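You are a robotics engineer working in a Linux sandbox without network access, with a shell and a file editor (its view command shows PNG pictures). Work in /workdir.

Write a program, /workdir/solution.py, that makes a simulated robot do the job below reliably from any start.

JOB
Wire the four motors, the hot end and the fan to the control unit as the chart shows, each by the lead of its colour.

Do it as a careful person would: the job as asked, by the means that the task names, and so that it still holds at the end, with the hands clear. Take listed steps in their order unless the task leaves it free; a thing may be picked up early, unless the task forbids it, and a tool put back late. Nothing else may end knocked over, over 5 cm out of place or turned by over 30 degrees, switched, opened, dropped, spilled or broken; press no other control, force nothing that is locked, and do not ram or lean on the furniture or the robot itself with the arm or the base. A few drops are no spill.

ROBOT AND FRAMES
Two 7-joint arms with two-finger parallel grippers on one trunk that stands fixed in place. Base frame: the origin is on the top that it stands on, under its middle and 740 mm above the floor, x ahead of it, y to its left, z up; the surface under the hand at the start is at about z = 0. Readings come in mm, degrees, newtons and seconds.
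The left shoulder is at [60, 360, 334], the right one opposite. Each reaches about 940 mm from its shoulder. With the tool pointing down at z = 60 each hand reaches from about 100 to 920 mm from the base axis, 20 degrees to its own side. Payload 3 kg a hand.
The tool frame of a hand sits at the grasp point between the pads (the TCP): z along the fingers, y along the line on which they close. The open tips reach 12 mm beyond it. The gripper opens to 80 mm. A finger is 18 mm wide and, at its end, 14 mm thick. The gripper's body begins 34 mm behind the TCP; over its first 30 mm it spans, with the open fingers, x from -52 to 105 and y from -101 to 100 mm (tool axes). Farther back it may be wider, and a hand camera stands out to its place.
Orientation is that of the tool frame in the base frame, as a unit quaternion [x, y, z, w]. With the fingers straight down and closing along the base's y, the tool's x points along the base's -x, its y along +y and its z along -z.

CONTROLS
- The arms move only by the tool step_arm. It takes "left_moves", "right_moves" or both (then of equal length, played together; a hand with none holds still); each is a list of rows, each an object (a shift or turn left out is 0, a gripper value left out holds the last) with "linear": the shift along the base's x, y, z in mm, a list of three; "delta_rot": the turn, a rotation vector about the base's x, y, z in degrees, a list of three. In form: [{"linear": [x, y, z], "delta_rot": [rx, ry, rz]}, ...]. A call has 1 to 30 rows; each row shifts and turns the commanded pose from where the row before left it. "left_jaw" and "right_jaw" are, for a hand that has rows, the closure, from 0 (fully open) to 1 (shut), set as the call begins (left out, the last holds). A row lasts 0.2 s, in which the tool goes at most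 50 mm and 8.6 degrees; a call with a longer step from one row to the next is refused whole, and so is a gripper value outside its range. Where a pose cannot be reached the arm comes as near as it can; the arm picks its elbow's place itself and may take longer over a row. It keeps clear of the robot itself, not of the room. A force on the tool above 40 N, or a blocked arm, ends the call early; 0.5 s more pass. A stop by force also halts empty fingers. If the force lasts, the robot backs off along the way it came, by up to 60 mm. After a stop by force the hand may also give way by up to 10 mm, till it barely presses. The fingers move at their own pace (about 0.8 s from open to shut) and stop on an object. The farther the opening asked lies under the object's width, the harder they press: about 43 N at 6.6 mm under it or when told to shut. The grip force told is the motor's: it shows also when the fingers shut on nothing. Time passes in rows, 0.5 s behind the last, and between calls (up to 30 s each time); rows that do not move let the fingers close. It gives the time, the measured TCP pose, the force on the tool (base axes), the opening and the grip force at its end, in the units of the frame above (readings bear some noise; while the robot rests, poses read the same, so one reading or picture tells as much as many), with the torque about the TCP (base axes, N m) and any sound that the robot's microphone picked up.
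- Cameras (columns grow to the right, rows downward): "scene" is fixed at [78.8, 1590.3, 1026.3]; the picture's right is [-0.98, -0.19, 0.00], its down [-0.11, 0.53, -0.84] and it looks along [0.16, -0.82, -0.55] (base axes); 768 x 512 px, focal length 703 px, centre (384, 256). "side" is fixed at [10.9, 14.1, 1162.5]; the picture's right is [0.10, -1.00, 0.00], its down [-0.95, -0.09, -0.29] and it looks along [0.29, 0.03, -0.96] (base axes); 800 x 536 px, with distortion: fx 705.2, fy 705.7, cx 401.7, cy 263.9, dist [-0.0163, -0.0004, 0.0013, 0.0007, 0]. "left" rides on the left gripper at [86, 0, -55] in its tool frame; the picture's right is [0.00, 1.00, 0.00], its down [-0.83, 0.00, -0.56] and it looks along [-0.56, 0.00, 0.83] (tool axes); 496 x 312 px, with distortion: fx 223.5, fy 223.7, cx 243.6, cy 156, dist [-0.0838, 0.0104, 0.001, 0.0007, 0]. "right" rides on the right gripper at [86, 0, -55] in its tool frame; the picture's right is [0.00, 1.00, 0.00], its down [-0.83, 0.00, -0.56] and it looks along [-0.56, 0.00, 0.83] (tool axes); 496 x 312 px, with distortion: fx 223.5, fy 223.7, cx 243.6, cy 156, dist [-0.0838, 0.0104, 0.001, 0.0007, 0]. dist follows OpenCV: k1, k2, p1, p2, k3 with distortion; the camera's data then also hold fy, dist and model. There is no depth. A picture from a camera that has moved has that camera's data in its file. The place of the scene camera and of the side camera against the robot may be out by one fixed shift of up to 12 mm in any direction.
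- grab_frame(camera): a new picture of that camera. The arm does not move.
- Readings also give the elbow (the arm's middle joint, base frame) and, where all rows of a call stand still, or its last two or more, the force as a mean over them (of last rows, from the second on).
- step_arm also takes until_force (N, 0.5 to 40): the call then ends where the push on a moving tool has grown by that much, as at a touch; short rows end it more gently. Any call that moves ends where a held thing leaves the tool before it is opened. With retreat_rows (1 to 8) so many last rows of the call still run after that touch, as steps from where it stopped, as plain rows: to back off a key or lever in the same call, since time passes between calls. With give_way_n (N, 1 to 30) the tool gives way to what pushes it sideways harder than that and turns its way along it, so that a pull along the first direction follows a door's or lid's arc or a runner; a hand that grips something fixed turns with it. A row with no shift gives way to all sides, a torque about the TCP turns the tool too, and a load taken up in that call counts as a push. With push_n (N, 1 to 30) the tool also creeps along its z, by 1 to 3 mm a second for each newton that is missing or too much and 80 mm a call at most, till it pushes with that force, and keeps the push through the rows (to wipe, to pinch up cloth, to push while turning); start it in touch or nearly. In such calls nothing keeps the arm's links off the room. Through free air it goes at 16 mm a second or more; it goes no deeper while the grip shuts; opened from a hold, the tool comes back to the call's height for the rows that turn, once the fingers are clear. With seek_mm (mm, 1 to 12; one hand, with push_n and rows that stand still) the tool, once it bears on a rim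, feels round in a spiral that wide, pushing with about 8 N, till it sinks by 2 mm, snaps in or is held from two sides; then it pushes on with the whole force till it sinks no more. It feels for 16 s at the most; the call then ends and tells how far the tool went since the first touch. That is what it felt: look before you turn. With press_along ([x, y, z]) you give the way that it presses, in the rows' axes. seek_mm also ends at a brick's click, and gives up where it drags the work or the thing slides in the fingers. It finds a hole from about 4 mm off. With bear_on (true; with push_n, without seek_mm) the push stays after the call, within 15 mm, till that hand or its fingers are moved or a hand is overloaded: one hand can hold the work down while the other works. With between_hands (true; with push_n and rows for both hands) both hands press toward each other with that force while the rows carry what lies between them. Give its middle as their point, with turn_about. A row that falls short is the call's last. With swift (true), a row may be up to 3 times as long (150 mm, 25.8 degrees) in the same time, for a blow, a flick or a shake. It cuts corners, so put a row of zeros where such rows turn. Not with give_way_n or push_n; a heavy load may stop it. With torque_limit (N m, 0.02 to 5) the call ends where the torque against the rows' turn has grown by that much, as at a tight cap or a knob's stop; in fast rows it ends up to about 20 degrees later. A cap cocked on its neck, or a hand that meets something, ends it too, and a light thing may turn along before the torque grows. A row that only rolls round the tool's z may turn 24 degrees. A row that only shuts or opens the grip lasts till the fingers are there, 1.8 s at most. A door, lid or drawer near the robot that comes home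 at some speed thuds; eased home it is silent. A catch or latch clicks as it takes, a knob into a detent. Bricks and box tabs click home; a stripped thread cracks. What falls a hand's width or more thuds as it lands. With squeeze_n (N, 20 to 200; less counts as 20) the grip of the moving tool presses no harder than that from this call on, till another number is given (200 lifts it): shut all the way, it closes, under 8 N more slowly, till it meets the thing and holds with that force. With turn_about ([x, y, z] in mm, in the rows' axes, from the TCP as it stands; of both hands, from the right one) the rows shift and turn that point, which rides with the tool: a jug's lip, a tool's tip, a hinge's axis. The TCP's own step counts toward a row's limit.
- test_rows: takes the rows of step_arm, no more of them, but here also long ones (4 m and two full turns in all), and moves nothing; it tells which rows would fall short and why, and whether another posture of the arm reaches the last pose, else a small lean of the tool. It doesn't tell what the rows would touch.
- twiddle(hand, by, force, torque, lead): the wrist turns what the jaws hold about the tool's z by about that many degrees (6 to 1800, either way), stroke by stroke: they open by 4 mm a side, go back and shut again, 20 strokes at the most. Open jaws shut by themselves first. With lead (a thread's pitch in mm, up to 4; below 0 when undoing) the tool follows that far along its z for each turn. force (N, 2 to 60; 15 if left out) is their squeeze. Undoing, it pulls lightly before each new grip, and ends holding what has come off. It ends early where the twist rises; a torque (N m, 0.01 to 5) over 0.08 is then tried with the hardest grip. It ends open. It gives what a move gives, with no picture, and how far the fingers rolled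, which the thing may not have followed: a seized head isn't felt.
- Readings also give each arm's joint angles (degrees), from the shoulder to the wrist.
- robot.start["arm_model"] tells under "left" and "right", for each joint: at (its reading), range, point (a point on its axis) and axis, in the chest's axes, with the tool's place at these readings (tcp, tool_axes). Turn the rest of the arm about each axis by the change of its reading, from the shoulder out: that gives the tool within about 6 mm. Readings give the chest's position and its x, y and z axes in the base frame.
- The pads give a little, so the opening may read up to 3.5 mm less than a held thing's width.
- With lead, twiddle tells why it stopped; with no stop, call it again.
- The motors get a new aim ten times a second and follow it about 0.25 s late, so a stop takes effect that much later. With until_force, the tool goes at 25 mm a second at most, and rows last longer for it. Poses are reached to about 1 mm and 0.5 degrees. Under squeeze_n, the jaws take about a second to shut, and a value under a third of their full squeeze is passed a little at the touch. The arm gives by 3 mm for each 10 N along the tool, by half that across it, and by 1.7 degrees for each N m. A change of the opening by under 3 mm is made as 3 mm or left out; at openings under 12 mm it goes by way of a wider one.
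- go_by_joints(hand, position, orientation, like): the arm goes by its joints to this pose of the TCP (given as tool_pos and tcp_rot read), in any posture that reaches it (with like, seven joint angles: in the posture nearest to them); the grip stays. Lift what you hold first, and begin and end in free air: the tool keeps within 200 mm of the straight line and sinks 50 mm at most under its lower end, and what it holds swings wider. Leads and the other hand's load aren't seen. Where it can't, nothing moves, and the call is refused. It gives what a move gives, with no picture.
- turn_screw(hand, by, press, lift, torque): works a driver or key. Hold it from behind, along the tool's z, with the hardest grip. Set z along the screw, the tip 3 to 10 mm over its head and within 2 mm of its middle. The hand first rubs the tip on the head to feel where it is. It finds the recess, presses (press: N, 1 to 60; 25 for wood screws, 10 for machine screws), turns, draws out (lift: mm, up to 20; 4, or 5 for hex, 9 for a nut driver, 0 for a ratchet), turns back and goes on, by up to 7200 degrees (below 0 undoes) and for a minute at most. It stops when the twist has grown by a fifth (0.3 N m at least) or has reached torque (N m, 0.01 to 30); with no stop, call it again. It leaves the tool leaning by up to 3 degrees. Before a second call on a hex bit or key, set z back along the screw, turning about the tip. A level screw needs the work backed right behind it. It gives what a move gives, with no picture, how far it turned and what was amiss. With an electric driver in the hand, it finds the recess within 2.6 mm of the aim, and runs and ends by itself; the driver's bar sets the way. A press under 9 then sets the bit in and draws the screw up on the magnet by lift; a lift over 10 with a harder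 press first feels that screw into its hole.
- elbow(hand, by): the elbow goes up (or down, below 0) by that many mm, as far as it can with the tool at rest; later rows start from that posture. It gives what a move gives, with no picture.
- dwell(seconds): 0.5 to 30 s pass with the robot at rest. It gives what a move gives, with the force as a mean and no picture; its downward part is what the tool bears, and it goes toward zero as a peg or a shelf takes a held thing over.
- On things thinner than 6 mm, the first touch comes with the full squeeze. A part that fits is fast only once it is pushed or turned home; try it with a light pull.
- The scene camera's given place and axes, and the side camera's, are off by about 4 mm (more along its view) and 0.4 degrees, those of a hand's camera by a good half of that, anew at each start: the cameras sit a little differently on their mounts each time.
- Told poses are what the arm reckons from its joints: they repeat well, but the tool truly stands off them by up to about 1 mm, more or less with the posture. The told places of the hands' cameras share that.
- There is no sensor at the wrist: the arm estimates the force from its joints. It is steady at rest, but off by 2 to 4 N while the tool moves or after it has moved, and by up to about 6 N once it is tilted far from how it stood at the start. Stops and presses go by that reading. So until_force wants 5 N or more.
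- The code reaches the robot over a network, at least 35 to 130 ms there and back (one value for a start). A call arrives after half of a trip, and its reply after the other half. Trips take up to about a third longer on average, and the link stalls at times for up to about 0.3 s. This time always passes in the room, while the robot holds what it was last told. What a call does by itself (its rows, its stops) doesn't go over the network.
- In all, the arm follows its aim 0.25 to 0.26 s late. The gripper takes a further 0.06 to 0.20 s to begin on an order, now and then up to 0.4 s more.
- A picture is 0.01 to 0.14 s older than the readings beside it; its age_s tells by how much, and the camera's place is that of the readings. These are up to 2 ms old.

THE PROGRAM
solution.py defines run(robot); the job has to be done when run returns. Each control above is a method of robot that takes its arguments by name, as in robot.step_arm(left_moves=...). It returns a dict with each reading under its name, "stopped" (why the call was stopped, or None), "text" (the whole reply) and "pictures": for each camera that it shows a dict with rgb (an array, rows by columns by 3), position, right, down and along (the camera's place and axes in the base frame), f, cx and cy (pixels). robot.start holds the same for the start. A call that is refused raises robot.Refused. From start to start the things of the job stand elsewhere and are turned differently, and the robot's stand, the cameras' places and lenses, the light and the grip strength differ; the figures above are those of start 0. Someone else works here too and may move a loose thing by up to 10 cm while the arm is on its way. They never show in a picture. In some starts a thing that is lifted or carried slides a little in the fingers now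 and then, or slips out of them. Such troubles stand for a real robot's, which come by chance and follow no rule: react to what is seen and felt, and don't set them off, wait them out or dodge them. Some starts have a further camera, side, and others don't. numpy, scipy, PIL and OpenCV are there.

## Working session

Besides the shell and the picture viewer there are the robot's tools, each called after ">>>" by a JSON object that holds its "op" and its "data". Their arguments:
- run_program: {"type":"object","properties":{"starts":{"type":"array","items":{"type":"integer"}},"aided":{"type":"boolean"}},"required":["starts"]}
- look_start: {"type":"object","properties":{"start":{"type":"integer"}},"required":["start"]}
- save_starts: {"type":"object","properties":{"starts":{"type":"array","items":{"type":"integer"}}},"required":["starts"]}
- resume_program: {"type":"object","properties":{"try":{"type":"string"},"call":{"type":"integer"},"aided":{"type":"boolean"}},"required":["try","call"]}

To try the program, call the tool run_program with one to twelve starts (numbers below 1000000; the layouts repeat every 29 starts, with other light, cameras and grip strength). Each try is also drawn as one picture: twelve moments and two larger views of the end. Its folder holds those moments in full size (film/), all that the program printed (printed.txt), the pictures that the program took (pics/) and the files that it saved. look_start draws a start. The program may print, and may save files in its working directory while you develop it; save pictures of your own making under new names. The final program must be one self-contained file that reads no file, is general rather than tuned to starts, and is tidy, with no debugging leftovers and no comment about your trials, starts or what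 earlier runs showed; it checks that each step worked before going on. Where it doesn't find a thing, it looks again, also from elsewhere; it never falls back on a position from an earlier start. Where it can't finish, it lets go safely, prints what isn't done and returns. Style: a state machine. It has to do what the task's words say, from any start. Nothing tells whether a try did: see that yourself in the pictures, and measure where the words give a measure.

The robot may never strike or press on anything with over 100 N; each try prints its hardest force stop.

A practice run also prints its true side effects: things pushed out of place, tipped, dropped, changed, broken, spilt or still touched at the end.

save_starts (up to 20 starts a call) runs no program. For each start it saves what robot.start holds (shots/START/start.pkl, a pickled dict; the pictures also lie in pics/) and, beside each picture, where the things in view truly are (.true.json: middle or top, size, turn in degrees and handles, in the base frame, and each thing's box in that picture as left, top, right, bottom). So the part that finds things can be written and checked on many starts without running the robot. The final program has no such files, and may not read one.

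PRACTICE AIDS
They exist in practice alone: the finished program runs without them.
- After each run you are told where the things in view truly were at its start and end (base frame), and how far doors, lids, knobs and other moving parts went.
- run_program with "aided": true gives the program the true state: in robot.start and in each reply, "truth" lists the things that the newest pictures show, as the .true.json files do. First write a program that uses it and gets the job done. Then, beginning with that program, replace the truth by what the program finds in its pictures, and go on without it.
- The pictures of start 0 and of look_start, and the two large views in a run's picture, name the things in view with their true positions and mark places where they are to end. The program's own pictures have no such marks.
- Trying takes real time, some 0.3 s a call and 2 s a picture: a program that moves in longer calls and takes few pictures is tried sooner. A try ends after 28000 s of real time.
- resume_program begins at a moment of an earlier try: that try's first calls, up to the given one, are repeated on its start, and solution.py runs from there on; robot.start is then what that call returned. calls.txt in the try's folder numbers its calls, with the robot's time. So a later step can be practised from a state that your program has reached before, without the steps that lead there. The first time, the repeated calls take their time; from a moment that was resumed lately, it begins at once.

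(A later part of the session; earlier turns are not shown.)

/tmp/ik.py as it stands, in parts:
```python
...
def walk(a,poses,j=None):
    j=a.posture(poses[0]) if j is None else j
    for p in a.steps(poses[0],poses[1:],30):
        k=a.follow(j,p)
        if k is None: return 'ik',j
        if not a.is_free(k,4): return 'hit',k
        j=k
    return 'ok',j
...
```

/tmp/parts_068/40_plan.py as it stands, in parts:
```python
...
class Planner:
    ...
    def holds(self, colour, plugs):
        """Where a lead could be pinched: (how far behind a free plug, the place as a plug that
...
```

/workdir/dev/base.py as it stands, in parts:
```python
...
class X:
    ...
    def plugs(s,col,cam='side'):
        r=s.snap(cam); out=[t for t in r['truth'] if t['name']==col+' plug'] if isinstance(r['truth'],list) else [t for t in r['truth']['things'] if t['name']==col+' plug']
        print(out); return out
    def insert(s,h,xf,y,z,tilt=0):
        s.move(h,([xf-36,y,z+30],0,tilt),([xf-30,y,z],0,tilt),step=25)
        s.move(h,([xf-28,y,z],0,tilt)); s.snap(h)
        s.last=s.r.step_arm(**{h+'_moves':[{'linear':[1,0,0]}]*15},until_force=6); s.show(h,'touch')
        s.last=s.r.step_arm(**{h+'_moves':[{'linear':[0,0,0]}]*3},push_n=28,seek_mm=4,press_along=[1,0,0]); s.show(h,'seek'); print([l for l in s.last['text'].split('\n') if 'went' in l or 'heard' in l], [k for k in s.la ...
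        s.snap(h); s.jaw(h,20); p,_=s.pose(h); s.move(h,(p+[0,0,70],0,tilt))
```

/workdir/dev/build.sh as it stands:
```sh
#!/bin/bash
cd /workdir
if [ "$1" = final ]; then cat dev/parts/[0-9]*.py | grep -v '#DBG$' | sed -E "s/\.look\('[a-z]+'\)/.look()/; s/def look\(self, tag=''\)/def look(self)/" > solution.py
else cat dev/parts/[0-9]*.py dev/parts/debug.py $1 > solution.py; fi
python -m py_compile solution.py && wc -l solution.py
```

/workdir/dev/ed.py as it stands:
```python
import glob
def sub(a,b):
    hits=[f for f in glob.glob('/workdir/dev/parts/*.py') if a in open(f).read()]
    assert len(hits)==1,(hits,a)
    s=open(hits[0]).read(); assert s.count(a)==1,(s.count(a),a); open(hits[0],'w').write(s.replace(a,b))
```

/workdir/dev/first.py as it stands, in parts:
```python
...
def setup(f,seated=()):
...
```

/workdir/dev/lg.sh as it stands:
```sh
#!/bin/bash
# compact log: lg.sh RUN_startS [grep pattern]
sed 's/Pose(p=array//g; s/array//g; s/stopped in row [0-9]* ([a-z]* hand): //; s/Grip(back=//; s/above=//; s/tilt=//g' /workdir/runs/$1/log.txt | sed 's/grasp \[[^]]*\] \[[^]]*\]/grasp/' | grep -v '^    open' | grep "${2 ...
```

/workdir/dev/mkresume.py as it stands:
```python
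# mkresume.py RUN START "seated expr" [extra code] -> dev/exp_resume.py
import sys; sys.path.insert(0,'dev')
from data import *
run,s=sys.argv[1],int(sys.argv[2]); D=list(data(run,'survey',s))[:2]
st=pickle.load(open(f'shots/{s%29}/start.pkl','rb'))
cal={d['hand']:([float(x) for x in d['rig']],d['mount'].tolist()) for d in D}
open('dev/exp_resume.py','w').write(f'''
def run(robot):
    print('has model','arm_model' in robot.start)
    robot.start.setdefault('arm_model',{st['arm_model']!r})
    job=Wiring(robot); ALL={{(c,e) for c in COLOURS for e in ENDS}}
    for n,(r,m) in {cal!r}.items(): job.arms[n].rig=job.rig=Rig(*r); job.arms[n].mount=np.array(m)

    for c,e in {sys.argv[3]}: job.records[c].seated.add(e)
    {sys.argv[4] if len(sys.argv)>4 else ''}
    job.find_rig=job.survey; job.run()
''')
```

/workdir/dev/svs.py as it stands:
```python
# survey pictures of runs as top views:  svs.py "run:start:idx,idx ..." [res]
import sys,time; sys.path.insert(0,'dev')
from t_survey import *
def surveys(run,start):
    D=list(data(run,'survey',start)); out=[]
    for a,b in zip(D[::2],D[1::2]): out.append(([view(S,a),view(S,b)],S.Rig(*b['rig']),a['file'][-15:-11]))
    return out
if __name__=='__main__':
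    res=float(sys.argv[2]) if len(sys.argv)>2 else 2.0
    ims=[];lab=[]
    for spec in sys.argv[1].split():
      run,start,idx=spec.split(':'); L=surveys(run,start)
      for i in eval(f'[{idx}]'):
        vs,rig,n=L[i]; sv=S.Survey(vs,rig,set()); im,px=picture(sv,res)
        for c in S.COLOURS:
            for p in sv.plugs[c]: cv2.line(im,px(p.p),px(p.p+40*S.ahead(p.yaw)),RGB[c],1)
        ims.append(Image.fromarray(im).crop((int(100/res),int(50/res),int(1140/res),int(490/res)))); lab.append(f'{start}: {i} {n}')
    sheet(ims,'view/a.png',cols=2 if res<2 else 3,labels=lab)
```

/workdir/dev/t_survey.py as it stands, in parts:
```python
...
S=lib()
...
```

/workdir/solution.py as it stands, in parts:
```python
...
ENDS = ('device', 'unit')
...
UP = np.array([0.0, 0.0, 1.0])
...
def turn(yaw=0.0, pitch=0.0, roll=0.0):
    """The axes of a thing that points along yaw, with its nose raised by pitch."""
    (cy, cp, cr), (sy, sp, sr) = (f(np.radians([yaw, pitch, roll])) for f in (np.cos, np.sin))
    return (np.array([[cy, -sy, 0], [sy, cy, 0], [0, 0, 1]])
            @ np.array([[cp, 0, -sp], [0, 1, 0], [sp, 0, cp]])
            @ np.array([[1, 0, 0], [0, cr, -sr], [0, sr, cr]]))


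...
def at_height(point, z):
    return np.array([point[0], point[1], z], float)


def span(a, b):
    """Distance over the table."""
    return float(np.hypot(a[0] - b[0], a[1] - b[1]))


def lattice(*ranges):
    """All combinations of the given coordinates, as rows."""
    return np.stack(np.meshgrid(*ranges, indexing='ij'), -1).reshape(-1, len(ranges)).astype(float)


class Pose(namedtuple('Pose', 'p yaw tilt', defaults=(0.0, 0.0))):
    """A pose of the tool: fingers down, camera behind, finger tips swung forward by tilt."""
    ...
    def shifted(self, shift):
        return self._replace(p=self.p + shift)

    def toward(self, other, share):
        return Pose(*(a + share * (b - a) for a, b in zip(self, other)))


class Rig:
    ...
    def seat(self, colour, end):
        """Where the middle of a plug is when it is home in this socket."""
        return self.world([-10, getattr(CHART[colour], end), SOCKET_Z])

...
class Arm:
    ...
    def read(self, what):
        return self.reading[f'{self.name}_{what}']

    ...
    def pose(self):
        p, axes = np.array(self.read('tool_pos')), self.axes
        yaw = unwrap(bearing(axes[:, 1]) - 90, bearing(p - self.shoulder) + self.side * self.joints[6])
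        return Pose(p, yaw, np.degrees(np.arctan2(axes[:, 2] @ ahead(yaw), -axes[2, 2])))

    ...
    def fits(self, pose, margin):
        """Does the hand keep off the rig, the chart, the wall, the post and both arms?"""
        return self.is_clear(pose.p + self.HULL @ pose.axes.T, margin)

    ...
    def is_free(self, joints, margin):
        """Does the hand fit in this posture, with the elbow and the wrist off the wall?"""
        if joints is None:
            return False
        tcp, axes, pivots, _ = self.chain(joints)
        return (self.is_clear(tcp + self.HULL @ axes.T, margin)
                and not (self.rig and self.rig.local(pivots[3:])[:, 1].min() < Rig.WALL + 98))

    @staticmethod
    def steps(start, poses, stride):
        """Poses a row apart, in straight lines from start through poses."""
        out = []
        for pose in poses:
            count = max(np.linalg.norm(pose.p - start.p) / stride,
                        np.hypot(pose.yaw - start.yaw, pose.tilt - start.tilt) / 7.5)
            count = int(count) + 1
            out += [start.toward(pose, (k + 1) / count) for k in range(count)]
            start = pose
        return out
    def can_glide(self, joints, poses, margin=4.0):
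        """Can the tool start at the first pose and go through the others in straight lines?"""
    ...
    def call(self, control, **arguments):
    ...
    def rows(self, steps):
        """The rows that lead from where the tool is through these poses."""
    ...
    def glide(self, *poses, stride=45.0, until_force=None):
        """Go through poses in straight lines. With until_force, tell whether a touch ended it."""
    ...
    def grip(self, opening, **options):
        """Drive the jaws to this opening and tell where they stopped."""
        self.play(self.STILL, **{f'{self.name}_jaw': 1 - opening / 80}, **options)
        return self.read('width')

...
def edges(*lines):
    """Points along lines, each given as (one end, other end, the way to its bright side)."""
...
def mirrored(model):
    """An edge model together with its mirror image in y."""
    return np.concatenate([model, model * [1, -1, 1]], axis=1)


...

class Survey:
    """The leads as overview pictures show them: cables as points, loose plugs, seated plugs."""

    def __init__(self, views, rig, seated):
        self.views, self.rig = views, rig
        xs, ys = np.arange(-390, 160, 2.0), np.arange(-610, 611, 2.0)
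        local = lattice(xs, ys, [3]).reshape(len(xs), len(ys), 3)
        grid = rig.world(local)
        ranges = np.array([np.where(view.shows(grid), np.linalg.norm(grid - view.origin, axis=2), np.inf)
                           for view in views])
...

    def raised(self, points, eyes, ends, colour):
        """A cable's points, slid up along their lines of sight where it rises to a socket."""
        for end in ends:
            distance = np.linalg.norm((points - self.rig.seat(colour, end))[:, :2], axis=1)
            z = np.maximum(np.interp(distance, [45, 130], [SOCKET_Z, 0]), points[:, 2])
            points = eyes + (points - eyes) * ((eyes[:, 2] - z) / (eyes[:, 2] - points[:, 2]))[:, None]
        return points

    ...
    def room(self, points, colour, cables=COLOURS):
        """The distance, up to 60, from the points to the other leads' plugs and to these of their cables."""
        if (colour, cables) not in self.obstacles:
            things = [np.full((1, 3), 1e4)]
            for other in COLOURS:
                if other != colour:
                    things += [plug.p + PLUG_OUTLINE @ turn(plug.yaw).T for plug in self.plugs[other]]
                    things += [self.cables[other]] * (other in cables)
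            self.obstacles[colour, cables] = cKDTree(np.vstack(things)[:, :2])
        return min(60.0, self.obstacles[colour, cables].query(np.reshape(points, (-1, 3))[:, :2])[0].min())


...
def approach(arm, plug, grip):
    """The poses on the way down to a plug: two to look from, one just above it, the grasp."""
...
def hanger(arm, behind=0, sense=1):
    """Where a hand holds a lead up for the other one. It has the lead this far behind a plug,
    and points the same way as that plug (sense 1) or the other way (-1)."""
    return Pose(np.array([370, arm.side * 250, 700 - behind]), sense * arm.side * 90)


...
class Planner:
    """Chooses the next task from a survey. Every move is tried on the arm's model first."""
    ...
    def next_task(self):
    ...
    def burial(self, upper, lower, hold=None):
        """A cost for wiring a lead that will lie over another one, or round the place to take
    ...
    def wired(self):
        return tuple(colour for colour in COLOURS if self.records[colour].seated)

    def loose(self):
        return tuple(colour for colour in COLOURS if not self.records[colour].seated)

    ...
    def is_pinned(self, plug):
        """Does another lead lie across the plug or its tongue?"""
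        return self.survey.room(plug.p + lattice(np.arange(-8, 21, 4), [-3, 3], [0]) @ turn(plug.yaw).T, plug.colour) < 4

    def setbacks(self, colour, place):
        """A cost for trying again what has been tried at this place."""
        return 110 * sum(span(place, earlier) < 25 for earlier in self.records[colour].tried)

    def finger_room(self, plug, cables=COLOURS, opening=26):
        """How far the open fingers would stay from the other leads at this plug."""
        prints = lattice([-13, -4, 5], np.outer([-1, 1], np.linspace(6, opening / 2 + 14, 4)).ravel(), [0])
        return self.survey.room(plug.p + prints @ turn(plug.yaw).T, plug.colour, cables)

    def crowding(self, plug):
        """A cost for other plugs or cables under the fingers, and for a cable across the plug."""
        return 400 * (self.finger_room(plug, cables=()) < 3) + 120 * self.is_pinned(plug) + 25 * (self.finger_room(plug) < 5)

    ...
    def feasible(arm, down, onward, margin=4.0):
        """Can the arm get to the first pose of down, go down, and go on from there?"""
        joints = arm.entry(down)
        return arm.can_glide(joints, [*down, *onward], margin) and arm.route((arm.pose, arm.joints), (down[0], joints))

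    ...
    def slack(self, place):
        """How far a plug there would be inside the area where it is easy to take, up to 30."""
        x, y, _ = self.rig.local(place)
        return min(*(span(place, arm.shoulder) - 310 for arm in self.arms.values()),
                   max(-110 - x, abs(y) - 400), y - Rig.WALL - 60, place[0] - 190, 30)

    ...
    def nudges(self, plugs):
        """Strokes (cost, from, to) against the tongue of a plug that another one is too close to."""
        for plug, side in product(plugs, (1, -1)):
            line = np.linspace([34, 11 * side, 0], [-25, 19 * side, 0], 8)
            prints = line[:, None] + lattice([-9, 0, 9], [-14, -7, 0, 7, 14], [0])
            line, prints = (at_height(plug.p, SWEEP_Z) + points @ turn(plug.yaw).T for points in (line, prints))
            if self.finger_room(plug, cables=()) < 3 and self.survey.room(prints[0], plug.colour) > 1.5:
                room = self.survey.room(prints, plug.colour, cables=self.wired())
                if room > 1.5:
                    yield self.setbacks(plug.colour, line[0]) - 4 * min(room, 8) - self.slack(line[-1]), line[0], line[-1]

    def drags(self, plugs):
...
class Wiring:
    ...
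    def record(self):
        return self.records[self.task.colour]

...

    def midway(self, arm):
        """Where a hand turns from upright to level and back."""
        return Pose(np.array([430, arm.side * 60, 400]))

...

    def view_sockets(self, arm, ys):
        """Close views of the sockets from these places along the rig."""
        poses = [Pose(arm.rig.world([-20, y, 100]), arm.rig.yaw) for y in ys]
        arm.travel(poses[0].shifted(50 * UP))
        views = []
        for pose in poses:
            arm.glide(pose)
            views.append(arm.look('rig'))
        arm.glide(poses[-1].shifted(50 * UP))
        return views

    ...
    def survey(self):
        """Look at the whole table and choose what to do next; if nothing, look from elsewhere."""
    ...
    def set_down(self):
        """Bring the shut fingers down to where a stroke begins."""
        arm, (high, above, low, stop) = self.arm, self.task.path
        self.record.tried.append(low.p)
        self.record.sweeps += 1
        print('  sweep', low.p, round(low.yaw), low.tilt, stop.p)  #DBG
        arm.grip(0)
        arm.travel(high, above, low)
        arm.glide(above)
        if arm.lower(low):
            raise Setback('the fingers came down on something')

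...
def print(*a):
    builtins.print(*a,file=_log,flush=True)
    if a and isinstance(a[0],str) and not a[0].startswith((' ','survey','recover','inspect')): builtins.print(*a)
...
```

View /workdir/view/a.png

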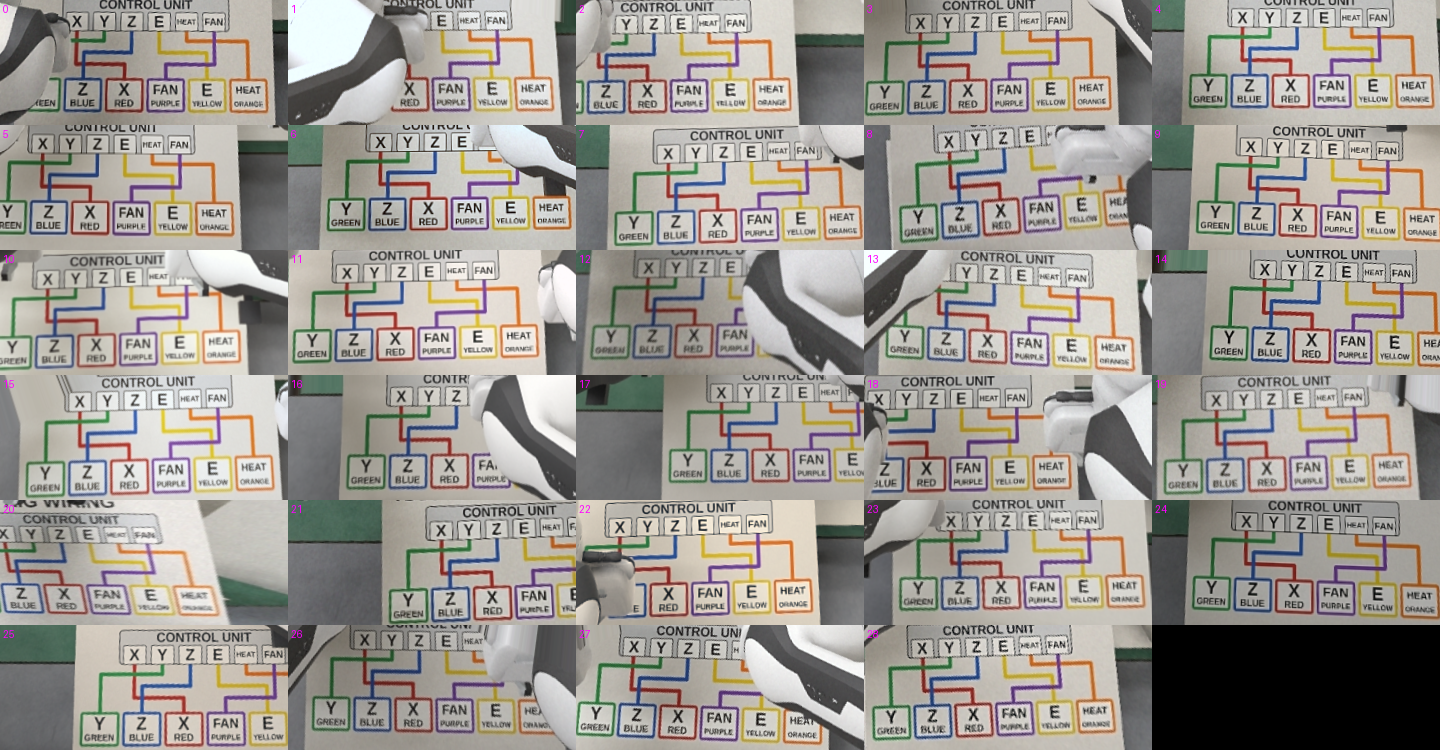

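```bash
cd /workdir; dev/build.sh final; python -m pyflakes solution.py 2>&1 | head; grep -n "DBG\|pickle\|open(\|show(\|dump\|log(\|why(\|truth\|trial\|start [0-9]" solution.py; awk 'length>120{c++; print NR": "length}END{print c" lines over 120"}' solution.py | tr '\n' ' '; echo; python - <<'E'
import ast,re,collections
src=open('/workdir/solution.py').read(); t=ast.parse(src)
names=collections.Counter(re.findall(r'[A-Za-z_]\w*',src))
defs=set()
for n in ast.walk(t):
    if isinstance(n,(ast.FunctionDef,ast.ClassDef)): defs.add(n.name)
    if isinstance(n,ast.Name) and isinstance(n.ctx,ast.Store): defs.add(n.id)
    if isinstance(n,ast.Attribute) and isinstance(n.ctx,ast.Store): defs.add(n.attr)
    if isinstance(n,ast.alias): defs.add(n.asname or n.name)
print('once:',[d for d in defs if names[d]==1])
# unused locals
for f in ast.walk(t):
    if isinstance(f,ast.FunctionDef):
        st={n.id for n in ast.walk(f) if isinstance(n,ast.Name) and isinstance(n.ctx,ast.Store)}|{a.arg for a in f.args.args}
        ld={n.id for n in ast.walk(f) if isinstance(n,ast.Name) and isinstance(n.ctx,ast.Load)}
        u=st-ld-{'_'}
        if u: print(f.name,u)
E
```

```text
1744 solution.py
python3.13: No module named pyflakes
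564:    return np.exp(np.log(np.clip(signs, 0.01, 1)).mean(-1))
388: 124 751: 125 754: 123 793: 122 964: 129 977: 121 1029: 121 1042: 125 1050: 125 1072: 121 1076: 131 1140: 121 1152: 128 1158: 128 1170: 122 1179: 133 1198: 131 1446: 124 1536: 129 1599: 127 20 lines over 120 
once: []
midway {'self'}
view_sockets {'self'}
set_down {'stop'}
```

```bash
cd /workdir; awk 'length>120{print NR": "$0}' solution.py; grep -n -A9 "def set_down" solution.py
```

```text
388:         self.call('step_arm', **{f'{arm.name}_moves': arm.rows(arm.pose.toward(goal, (k + 1) / count) for k in range(count))
751: HELD_BAND = mirrored(edges(([-9.6, 0.7, 5.5], [-9.6, 6.5, 5.5], [1, 0, 0]), ([-3.2, 0.7, 5.5], [-3.2, 6.5, 5.5], [-1, 0, 0]),
754:                            ([11.8, 4.6, 5.5], [11.8, 6.8, 5.5], [1, 0, 0]), ([19.1, 0.5, 1.8], [19.1, 3, 1.8], [1, 0, 0])))
793:             self.cables[colour] = self.raised(grid[cable], eyes, [end for end in ENDS if (colour, end) in seated], colour)
964:         options = [(cost + task.to_wire * sum(self.burial(task.colour, other, holds.get(other)) for other in self.loose()), task)
977:         plugs = sorted(self.survey.plugs[colour], key=lambda plug: self.setbacks(colour, plug.p) / 1500 - plug.match)[:2]
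1029:         return self.survey.room(plug.p + lattice(np.arange(-8, 21, 4), [-3, 3], [0]) @ turn(plug.yaw).T, plug.colour) < 4
1042:         return 400 * (self.finger_room(plug, cables=()) < 3) + 120 * self.is_pinned(plug) + 25 * (self.finger_room(plug) < 5)
1050:         top = Pose(at_height([max(middle[0], 320), middle[1]], 450), 0.7 * approach(arm, hold, grip)[0].yaw + 0.3 * last.yaw)
1072:                 cost = self.crowding(plug) + self.setbacks(colour, plug.p) + 0.05 * abs(span(plug.p, arm.shoulder) - 480)
1076:                 cost = 130 + 0.4 * behind + self.setbacks(colour, place.p) - min(self.finger_room(place, opening=grip.opening), 15)
1140:         fixed = cKDTree(np.vstack([np.full((1, 3), 1e4), *(self.survey.cables[other] for other in self.wired())])[:, :2])
1152:                 cost = 0.3 * abs(behind - 80) + 40 * (behind < 35) - 6 * min(room, 9) + 0.2 * gap + self.setbacks(colour, start)
1158:                     dragged = 15 * (self.survey.room(line, colour) < 14) + 40 * (self.survey.room(line, colour, cables=()) < 30)
1170:                     yield self.setbacks(plug.colour, line[0]) - 4 * min(room, 8) - self.slack(line[-1]), line[0], line[-1]
1179:                 yield self.setbacks(plug.colour, start) - self.slack(line[-1]) - self.survey.room(line, plug.colour), start, line[-1]
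1198:                 if arm.fits(low, margin) and arm.fits(stop, 4) and self.feasible(arm, down, [stop, stop.shifted(25 * UP)], margin):
1446:         if self.planner.is_pinned(plug) and arm.can_glide(arm.joints, [grasp, retreat, retreat.shifted(12 * UP)], margin=2):
1536:             aim = plug._replace(yaw=usual.yaw + share * (plug.yaw - usual.yaw), pitch=np.clip(plug.pitch, -90 - 45 * share, -68))
1599:         self.task = self.task._replace(arm=holder, path=[top, hanger(holder)], to_wire=self.hand_overs <= self.MOST_HAND_OVERS)
1360:    def set_down(self):
1361-        """Bring the shut fingers down to where a stroke begins."""
1362-        arm, (high, above, low, stop) = self.arm, self.task.path
1363-        self.record.tried.append(low.p)
1364-        self.record.sweeps += 1
1365-        arm.grip(0)
1366-        arm.travel(high, above, low)
1367-        arm.glide(above)
1368-        if arm.lower(low):
1369-            raise Setback('the fingers came down on something')
```

```bash
cd /workdir; cp solution.py /tmp/before_tidy.py; cat > /tmp/e.py <<'E'
import sys; sys.path.insert(0,'/workdir/dev')
from ed import sub
sub("""        self.call('step_arm', **{f'{arm.name}_moves': arm.rows(arm.pose.toward(goal, (k + 1) / count) for k in range(count))
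                                 for arm, goal in goals.items()})
""","""        shares = np.arange(1, count + 1) / count
        self.call('step_arm', **{f'{arm.name}_moves': arm.rows(arm.pose.toward(goal, share) for share in shares)
                                 for arm, goal in goals.items()})
""")
sub("""HELD_BAND = mirrored(edges(([-9.6, 0.7, 5.5], [-9.6, 6.5, 5.5], [1, 0, 0]), ([-3.2, 0.7, 5.5], [-3.2, 6.5, 5.5], [-1, 0, 0]),
                           ([-17, 3.1, 0], [-13, 3.4, 0], [0, -1, 0])))
HELD_ENDS = mirrored(edges(([-12, 4, -5.3], [-12, 7, -5.3], [0, 0, 1]), ([-12, 4.7, -5.3], [-12, 6.3, -5.3], [0, 0, 1]),
                           ([11.8, 4.6, 5.5], [11.8, 6.8, 5.5], [1, 0, 0]), ([19.1, 0.5, 1.8], [19.1, 3, 1.8], [1, 0, 0])))
""","""HELD_BAND = mirrored(edges(
    ([-9.6, 0.7, 5.5], [-9.6, 6.5, 5.5], [1, 0, 0]), ([-3.2, 0.7, 5.5], [-3.2, 6.5, 5.5], [-1, 0, 0]),
    ([-17, 3.1, 0], [-13, 3.4, 0], [0, -1, 0])))
HELD_ENDS = mirrored(edges(
    ([-12, 4, -5.3], [-12, 7, -5.3], [0, 0, 1]), ([-12, 4.7, -5.3], [-12, 6.3, -5.3], [0, 0, 1]),
    ([11.8, 4.6, 5.5], [11.8, 6.8, 5.5], [1, 0, 0]), ([19.1, 0.5, 1.8], [19.1, 3, 1.8], [1, 0, 0])))
""")
sub("""            self.cables[colour] = self.raised(grid[cable], eyes, [end for end in ENDS if (colour, end) in seated], colour)
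""","""            seats = [rig.seat(colour, end) for end in ENDS if (colour, end) in seated]
            self.cables[colour] = self.raised(grid[cable], eyes, seats)
""")
sub("""    def raised(self, points, eyes, ends, colour):
""","""    @staticmethod
    def raised(points, eyes, seats):
""")
sub("""        for end in ends:
            distance = np.linalg.norm((points - self.rig.seat(colour, end))[:, :2], axis=1)
""","""        for seat in seats:
            distance = np.linalg.norm((points - seat)[:, :2], axis=1)
""")
sub("""        return min(60.0, self.obstacles[colour, cables].query(np.reshape(points, (-1, 3))[:, :2])[0].min())""",
"""        return self.obstacles[colour, cables].query(np.reshape(points, (-1, 3))[:, :2])[0].min(initial=60.0)""")
sub("""        options = [(cost + task.to_wire * sum(self.burial(task.colour, other, holds.get(other)) for other in self.loose()), task)
                   for cost, task in options]
""","""        burials = {colour: sum(self.burial(colour, other, holds.get(other)) for other in self.loose())
                   for colour in holds}
        options = [(cost + task.to_wire * burials[task.colour], task) for cost, task in options]
""")
sub("""        plugs = sorted(self.survey.plugs[colour], key=lambda plug: self.setbacks(colour, plug.p) / 1500 - plug.match)[:2]
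""","""        plugs = sorted(self.survey.plugs[colour],
                       key=lambda plug: self.setbacks(colour, plug.p) / 1500 - plug.match)[:2]
""")
sub("""        return self.survey.room(plug.p + lattice(np.arange(-8, 21, 4), [-3, 3], [0]) @ turn(plug.yaw).T, plug.colour) < 4
""","""        spine = lattice(np.arange(-8, 21, 4), [-3, 3], [0])
        return self.survey.room(plug.p + spine @ turn(plug.yaw).T, plug.colour) < 4
""")
sub("""        return 400 * (self.finger_room(plug, cables=()) < 3) + 120 * self.is_pinned(plug) + 25 * (self.finger_room(plug) < 5)
""","""        return 400 * self.is_flanked(plug) + 120 * self.is_pinned(plug) + 25 * (self.finger_room(plug) < 5)
""")
sub("""    def setbacks(self, colour, place):
""","""    def is_flanked(self, plug):
        \"\"\"Does another plug lie where a finger would have to go?\"\"\"
        return self.finger_room(plug, cables=()) < 3

    def setbacks(self, colour, place):
""")
sub("""        top = Pose(at_height([max(middle[0], 320), middle[1]], 450), 0.7 * approach(arm, hold, grip)[0].yaw + 0.3 * last.yaw)
""","""        yaw = 0.7 * approach(arm, hold, grip)[0].yaw + 0.3 * last.yaw
        top = Pose(at_height([max(middle[0], 320), middle[1]], 450), yaw)
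""")
sub("""                cost = self.crowding(plug) + self.setbacks(colour, plug.p) + 0.05 * abs(span(plug.p, arm.shoulder) - 480)
""","""                stretch = abs(span(plug.p, arm.shoulder) - 480)
                cost = self.crowding(plug) + self.setbacks(colour, plug.p) + 0.05 * stretch
""")
sub("""                cost = 130 + 0.4 * behind + self.setbacks(colour, place.p) - min(self.finger_room(place, opening=grip.opening), 15)
""","""                room = min(self.finger_room(place, opening=grip.opening), 15)
                cost = 130 + 0.4 * behind + self.setbacks(colour, place.p) - room
""")
sub("""        fixed = cKDTree(np.vstack([np.full((1, 3), 1e4), *(self.survey.cables[other] for other in self.wired())])[:, :2])
        everything = cKDTree(np.vstack(list(self.survey.cables.values()))[:, :2])
""","""        fixed = chart_of([self.survey.cables[other] for other in self.wired()])
        everything = chart_of(self.survey.cables.values())
""".replace('chart_of','footprint'))
sub("""            things = [np.full((1, 3), 1e4)]
""","""            things = []
""")
sub("""cKDTree(np.vstack(things)[:, :2])""","""footprint(things)""")
sub("""class Survey:
""","""def footprint(clouds):
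    \"\"\"A tree for finding the nearest of these points over the table; one far off keeps it from being empty.\"\"\"
    return cKDTree(np.vstack([np.full((1, 3), 1e4), *clouds])[:, :2])


class Survey:
""")
sub("""                cost = 0.3 * abs(behind - 80) + 40 * (behind < 35) - 6 * min(room, 9) + 0.2 * gap + self.setbacks(colour, start)
""","""                cost = (0.3 * abs(behind - 80) + 40 * (behind < 35) - 6 * min(room, 9) + 0.2 * gap
                        + self.setbacks(colour, start))
""")
sub("""                    dragged = 15 * (self.survey.room(line, colour) < 14) + 40 * (self.survey.room(line, colour, cables=()) < 30)
""","""                    dragged = (15 * (self.survey.room(line, colour) < 14)
                               + 40 * (self.survey.room(line, colour, cables=()) < 30))
""")
sub("""            if self.finger_room(plug, cables=()) < 3 and self.survey.room(prints[0], plug.colour) > 1.5:
                room = self.survey.room(prints, plug.colour, cables=self.wired())
                if room > 1.5:
                    yield self.setbacks(plug.colour, line[0]) - 4 * min(room, 8) - self.slack(line[-1]), line[0], line[-1]
""","""            room = self.survey.room(prints, plug.colour, cables=self.wired())
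            if self.is_flanked(plug) and min(room, self.survey.room(prints[0], plug.colour)) > 1.5:
                yield self.setbacks(plug.colour, line[0]) - 4 * min(room, 8) - self.slack(line[-1]), line[0], line[-1]
""")
sub("""                yield self.setbacks(plug.colour, start) - self.slack(line[-1]) - self.survey.room(line, plug.colour), start, line[-1]
""","""                cost = self.setbacks(plug.colour, start) - self.slack(line[-1]) - self.survey.room(line, plug.colour)
                yield cost, start, line[-1]
""")
sub("""                if arm.fits(low, margin) and arm.fits(stop, 4) and self.feasible(arm, down, [stop, stop.shifted(25 * UP)], margin):
""","""                onward = [stop, stop.shifted(25 * UP)]
                if arm.fits(low, margin) and arm.fits(stop, 4) and self.feasible(arm, down, onward, margin):
""")
sub("""        if self.planner.is_pinned(plug) and arm.can_glide(arm.joints, [grasp, retreat, retreat.shifted(12 * UP)], margin=2):
            arm.glide(retreat, retreat.shifted(12 * UP), stride=8)
""","""        way_out = [retreat, retreat.shifted(12 * UP)]
        if self.planner.is_pinned(plug) and arm.can_glide(arm.joints, [grasp, *way_out], margin=2):
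            arm.glide(*way_out, stride=8)
""")
sub("""            aim = plug._replace(yaw=usual.yaw + share * (plug.yaw - usual.yaw), pitch=np.clip(plug.pitch, -90 - 45 * share, -68))
""","""            aim = plug._replace(yaw=usual.yaw + share * (plug.yaw - usual.yaw),
                                pitch=np.clip(plug.pitch, -90 - 45 * share, -68))
""")
sub("""        self.task = self.task._replace(arm=holder, path=[top, hanger(holder)], to_wire=self.hand_overs <= self.MOST_HAND_OVERS)
""","""        self.task = self.task._replace(arm=holder, path=[top, hanger(holder)],
                                       to_wire=self.hand_overs <= self.MOST_HAND_OVERS)
""")
sub("""        arm, (high, above, low, stop) = self.arm, self.task.path
        self.record.tried""","""        arm, (high, above, low, _) = self.arm, self.task.path
        self.record.tried""")
sub("""low.tilt, stop.p)  #DBG""","""low.tilt, _.p)  #DBG""")
sub("""    def midway(self, arm):""","""    @staticmethod
    def midway(arm):""")
sub("""    def view_sockets(self, arm, ys):""","""    @staticmethod
    def view_sockets(arm, ys):""")
E
python /tmp/e.py && dev/build.sh final && awk 'length>120{print NR": "$0}' solution.py
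python - <<'E'
import sys; sys.path.insert(0,'dev')
from first import *
for f,w in [('runs/081_start898/d074_survey.pkl',('red','yellow','orange','purple')),('runs/082_start876/d062_survey.pkl',('green','yellow','orange','purple')),('runs/082_start1188/d008_survey.pkl',()),('runs/082_start1160/d008_survey.pkl',())]:
    job,sv=setup(f,w); S.Planner(sv,job.arms,job.records).next_task()
E
grep -h -m1 "  options" runs/082_start1188/log.txt runs/082_start1160/log.txt
```

```text
1772 solution.py
  options [(324, 'blue', 'l', 'nudge_'), (354, 'blue', 'l', 'sweep_'), (387, 'green', 'l', 'nudge_'), (417, 'green', 'l', 'sweep_'), (452, 'blue', 'l', 'pick'), (513, 'green', 'l', 'pick')]
  plan left blue nudge_ 324 None None 14.0 -122
  options [(227, 'blue', 'l', 'pick'), (647, 'blue', 'l', 'pick_'), (650, 'red', 'l', 'pick')]
  plan left blue pick 227 (array([337., -45.]), -110) Grip(back=2, above=11.5, tilt=0, opening=26, slant=0) 700 90
  options [(-284, 'green', 'l', 'sweep_'), (-5, 'green', 'r', 'pinch'), (57, 'orange', 'r', 'pick'), (106, 'yellow', 'r', 'pick'), (176, 'green', 'r', 'pinch_'), (552, 'blue', 'l', 'pick'), (553, 'purple', 'r', 'pinch'), (1015, 'red', 'r', 'pick')]
  plan left green sweep_ -284 None None 14.0 0
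  options [(513, 'red', 'l', 'pick_'), (592, 'red', 'l', 'pick'), (612, 'orange', 'r', 'pinch_'), (618, 'blue', 'l', 'pinch_'), (660, 'purple', 'r', 'pinch_'), (744, 'blue', 'l', 'pinch'), (928, 'green', 'l', 'pick'), (940, 'purple', 'r', 'pinch'), (992, 'orange', 'r', 'pinch'), (1569, 'yellow', 'r', 'pick')]
  plan left red pick_ 513 (array([327., 552.]), 110) Grip(back=2, above=10.3, tilt=0, opening=26, slant=0) 700 90
  options [(-284, 'green', 'l', 'sweep_'), (-5, 'green', 'r', 'pinch'), (57, 'orange', 'r', 'pick'), (106, 'yellow', 'r', 'pick'), (176, 'green', 'r', 'pinch_'), (552, 'blue', 'l', 'pick'), (553, 'purple', 'r', 'pinch'), (1015, 'red', 'r', 'pick')]
  options [(513, 'red', 'l', 'pick_'), (592, 'red', 'l', 'pick'), (612, 'orange', 'r', 'pinch_'), (618, 'blue', 'l', 'pinch_'), (660, 'purple', 'r', 'pinch_'), (744, 'blue', 'l', 'pinch'), (928, 'green', 'l', 'pick'), (940, 'purple', 'r', 'pinch'), (992, 'orange', 'r', 'pinch'), (1569, 'yellow', 'r', 'pick')]
```

```bash
cd /workdir; grep -c nudge runs/082_start*/log.txt | tr '\n' ' '; echo; grep -h "plan.*nudge" -A3 runs/082_start*/log.txt | cut -c1-160; grep -n "^survey.* d 74 " runs/081_start898/log.txt; t=$(grep "^survey.* d 74 " runs/081_start898/log.txt | awk '{print $3}'); grep -n " $t s" runs/081_start898/calls.txt; python dev/mkresume.py 081 898 "{(c,e) for c,e in ALL if c not in('blue','green')}" && dev/build.sh dev/exp_resume.py
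```

```text
runs/082_start1160/log.txt:0 runs/082_start1162/log.txt:0 runs/082_start1165/log.txt:0 runs/082_start1167/log.txt:0 runs/082_start1169/log.txt:0 runs/082_start1170/log.txt:0 runs/082_start1183/log.txt:0 runs/082_start1185/log.txt:0 runs/082_start1188/log.txt:6 runs/082_start876/log.txt:0 runs/082_start897/log.txt:0 runs/082_start898/log.txt:0 
  plan left green nudge_ -270 None None 14.0 92
  sweep [424.6 371.3  14. ] 92 0 [427.  311.8  14. ]
    swept [427.8 311.7  13.7] 92.3 0.0 F [1.5, -1.1, 0.0] w 0.0  
survey t 163.9 real 228 d 27 seated 2
--
  plan left green nudge_ -271 None None 14.0 82
  sweep [439.5 327.6  14. ] 82 0 [431.5 268.6  14. ]
    swept [431.3 268.3  13.5] 82.3 0.2 F [1.0, -1.0, -0.3] w 0.0  
survey t 504.9 real 819 d 73 seated 6
115:survey t 589.5 real 965 d 74 seated 8
328:328 589.5 s step_arm
1845 solution.py
```

>>> {"op": "resume_program", "data": {"try": "081_start898", "call": 328, "aided": true}}

```text
start 898: the program ran to its end; ended at 887 s after 170 calls; force stops 0; side effects: none; picture: runs/085_start898/film.png
truly, at the start (base frame, mm): red lead middle [189.0, -43.0, 3.0]; red plug middle [148.0, -222.0, 6.0], turned 167.0 degrees; red plug middle [230.0, 135.0, 6.0], turned -13.0 degrees; green lead middle [378.0, 166.0, 3.0]; green plug middle [427.0, -8.0, 6.0], turned -163.0 degrees; green plug middle [316.0, 336.0, 6.0], turned 25.0 degrees; blue lead middle [361.0, 145.0, 4.0]; blue plug middle [356.0, -35.0, 6.0], turned -171.0 degrees; blue plug middle [381.0, 326.0, 6.0], turned -3.0 degrees; yellow lead middle [322.0, -459.0, 3.0]; yellow plug middle [366.0, -636.0, 6.0], turned -167.0 degrees; yellow plug middle [267.0, -285.0, 6.0], turned 21.0 degrees; orange lead middle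 [303.0, -380.0, 5.0]; orange plug middle [304.0, -565.0, 6.0], turned -177.0 degrees; orange plug middle [284.0, -199.0, 6.0], turned 3.0 degrees; purple lead middle [279.0, -353.0, 3.0]
truly, at the end (base frame, mm): red lead middle [360.0, -52.0, 17.0]; red plug middle [454.0, -9.0, 36.0], turned -92.0 degrees; red plug middle [454.0, -80.0, 36.0], turned -90.0 degrees; green lead middle [385.0, 21.0, 28.0]; green plug middle [454.0, -112.0, 37.0], turned -90.0 degrees; green plug middle [454.0, 150.0, 36.0], turned -90.0 degrees; blue lead middle [372.0, -38.0, 22.0]; blue plug middle [454.0, -144.0, 36.0], turned -88.0 degrees; blue plug middle [454.0, 70.0, 36.0], turned -89.0 degrees; yellow lead middle [373.0, -285.0, 16.0]; yellow plug middle [454.0, -390.0, 36.0], turned -90.0 degrees; yellow plug middle [454.0, -177.0, 36.0], turned -87.0 degrees; orange lead middle [385.0, -340.0, 20.0]; orange plug middle [453.0, -469.0, 35.0], turned -94.0 degrees; orange plug middle [453.0, -208.0, 37.0], turned -89.0 degrees; purple lead middle [360.0, -285.0, 17.0]
has model True
finish t 882.4 real 1140 d 41 seated 12
All six leads are wired.
```

```bash
cd /workdir; dev/lg.sh 085_start898 "plan\|Setback\|SOUND\|swept" 150; python dev/svs.py "085:898:0,1,2,3" 1.6; dev/build.sh final; cp solution.py dev/final_086.py; cp -r dev/parts dev/parts_086
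```

```text
  plan left blue nudge_ 325 None None 14.0 -122
    swept [294.8  21.1  13.9] -122.4 -0.3 F [-0.6, 0.3, 0.2] w 0.0  
  plan right blue pick 49 (([317.,  31.]), -100) 2, 11.5, 0, opening=26, slant=0) 700 -90
  plan left green pick 27 (([474., 301.]), 50) 2, 10.3, 0, opening=26, slant=0) 700 90
1772 solution.py
```

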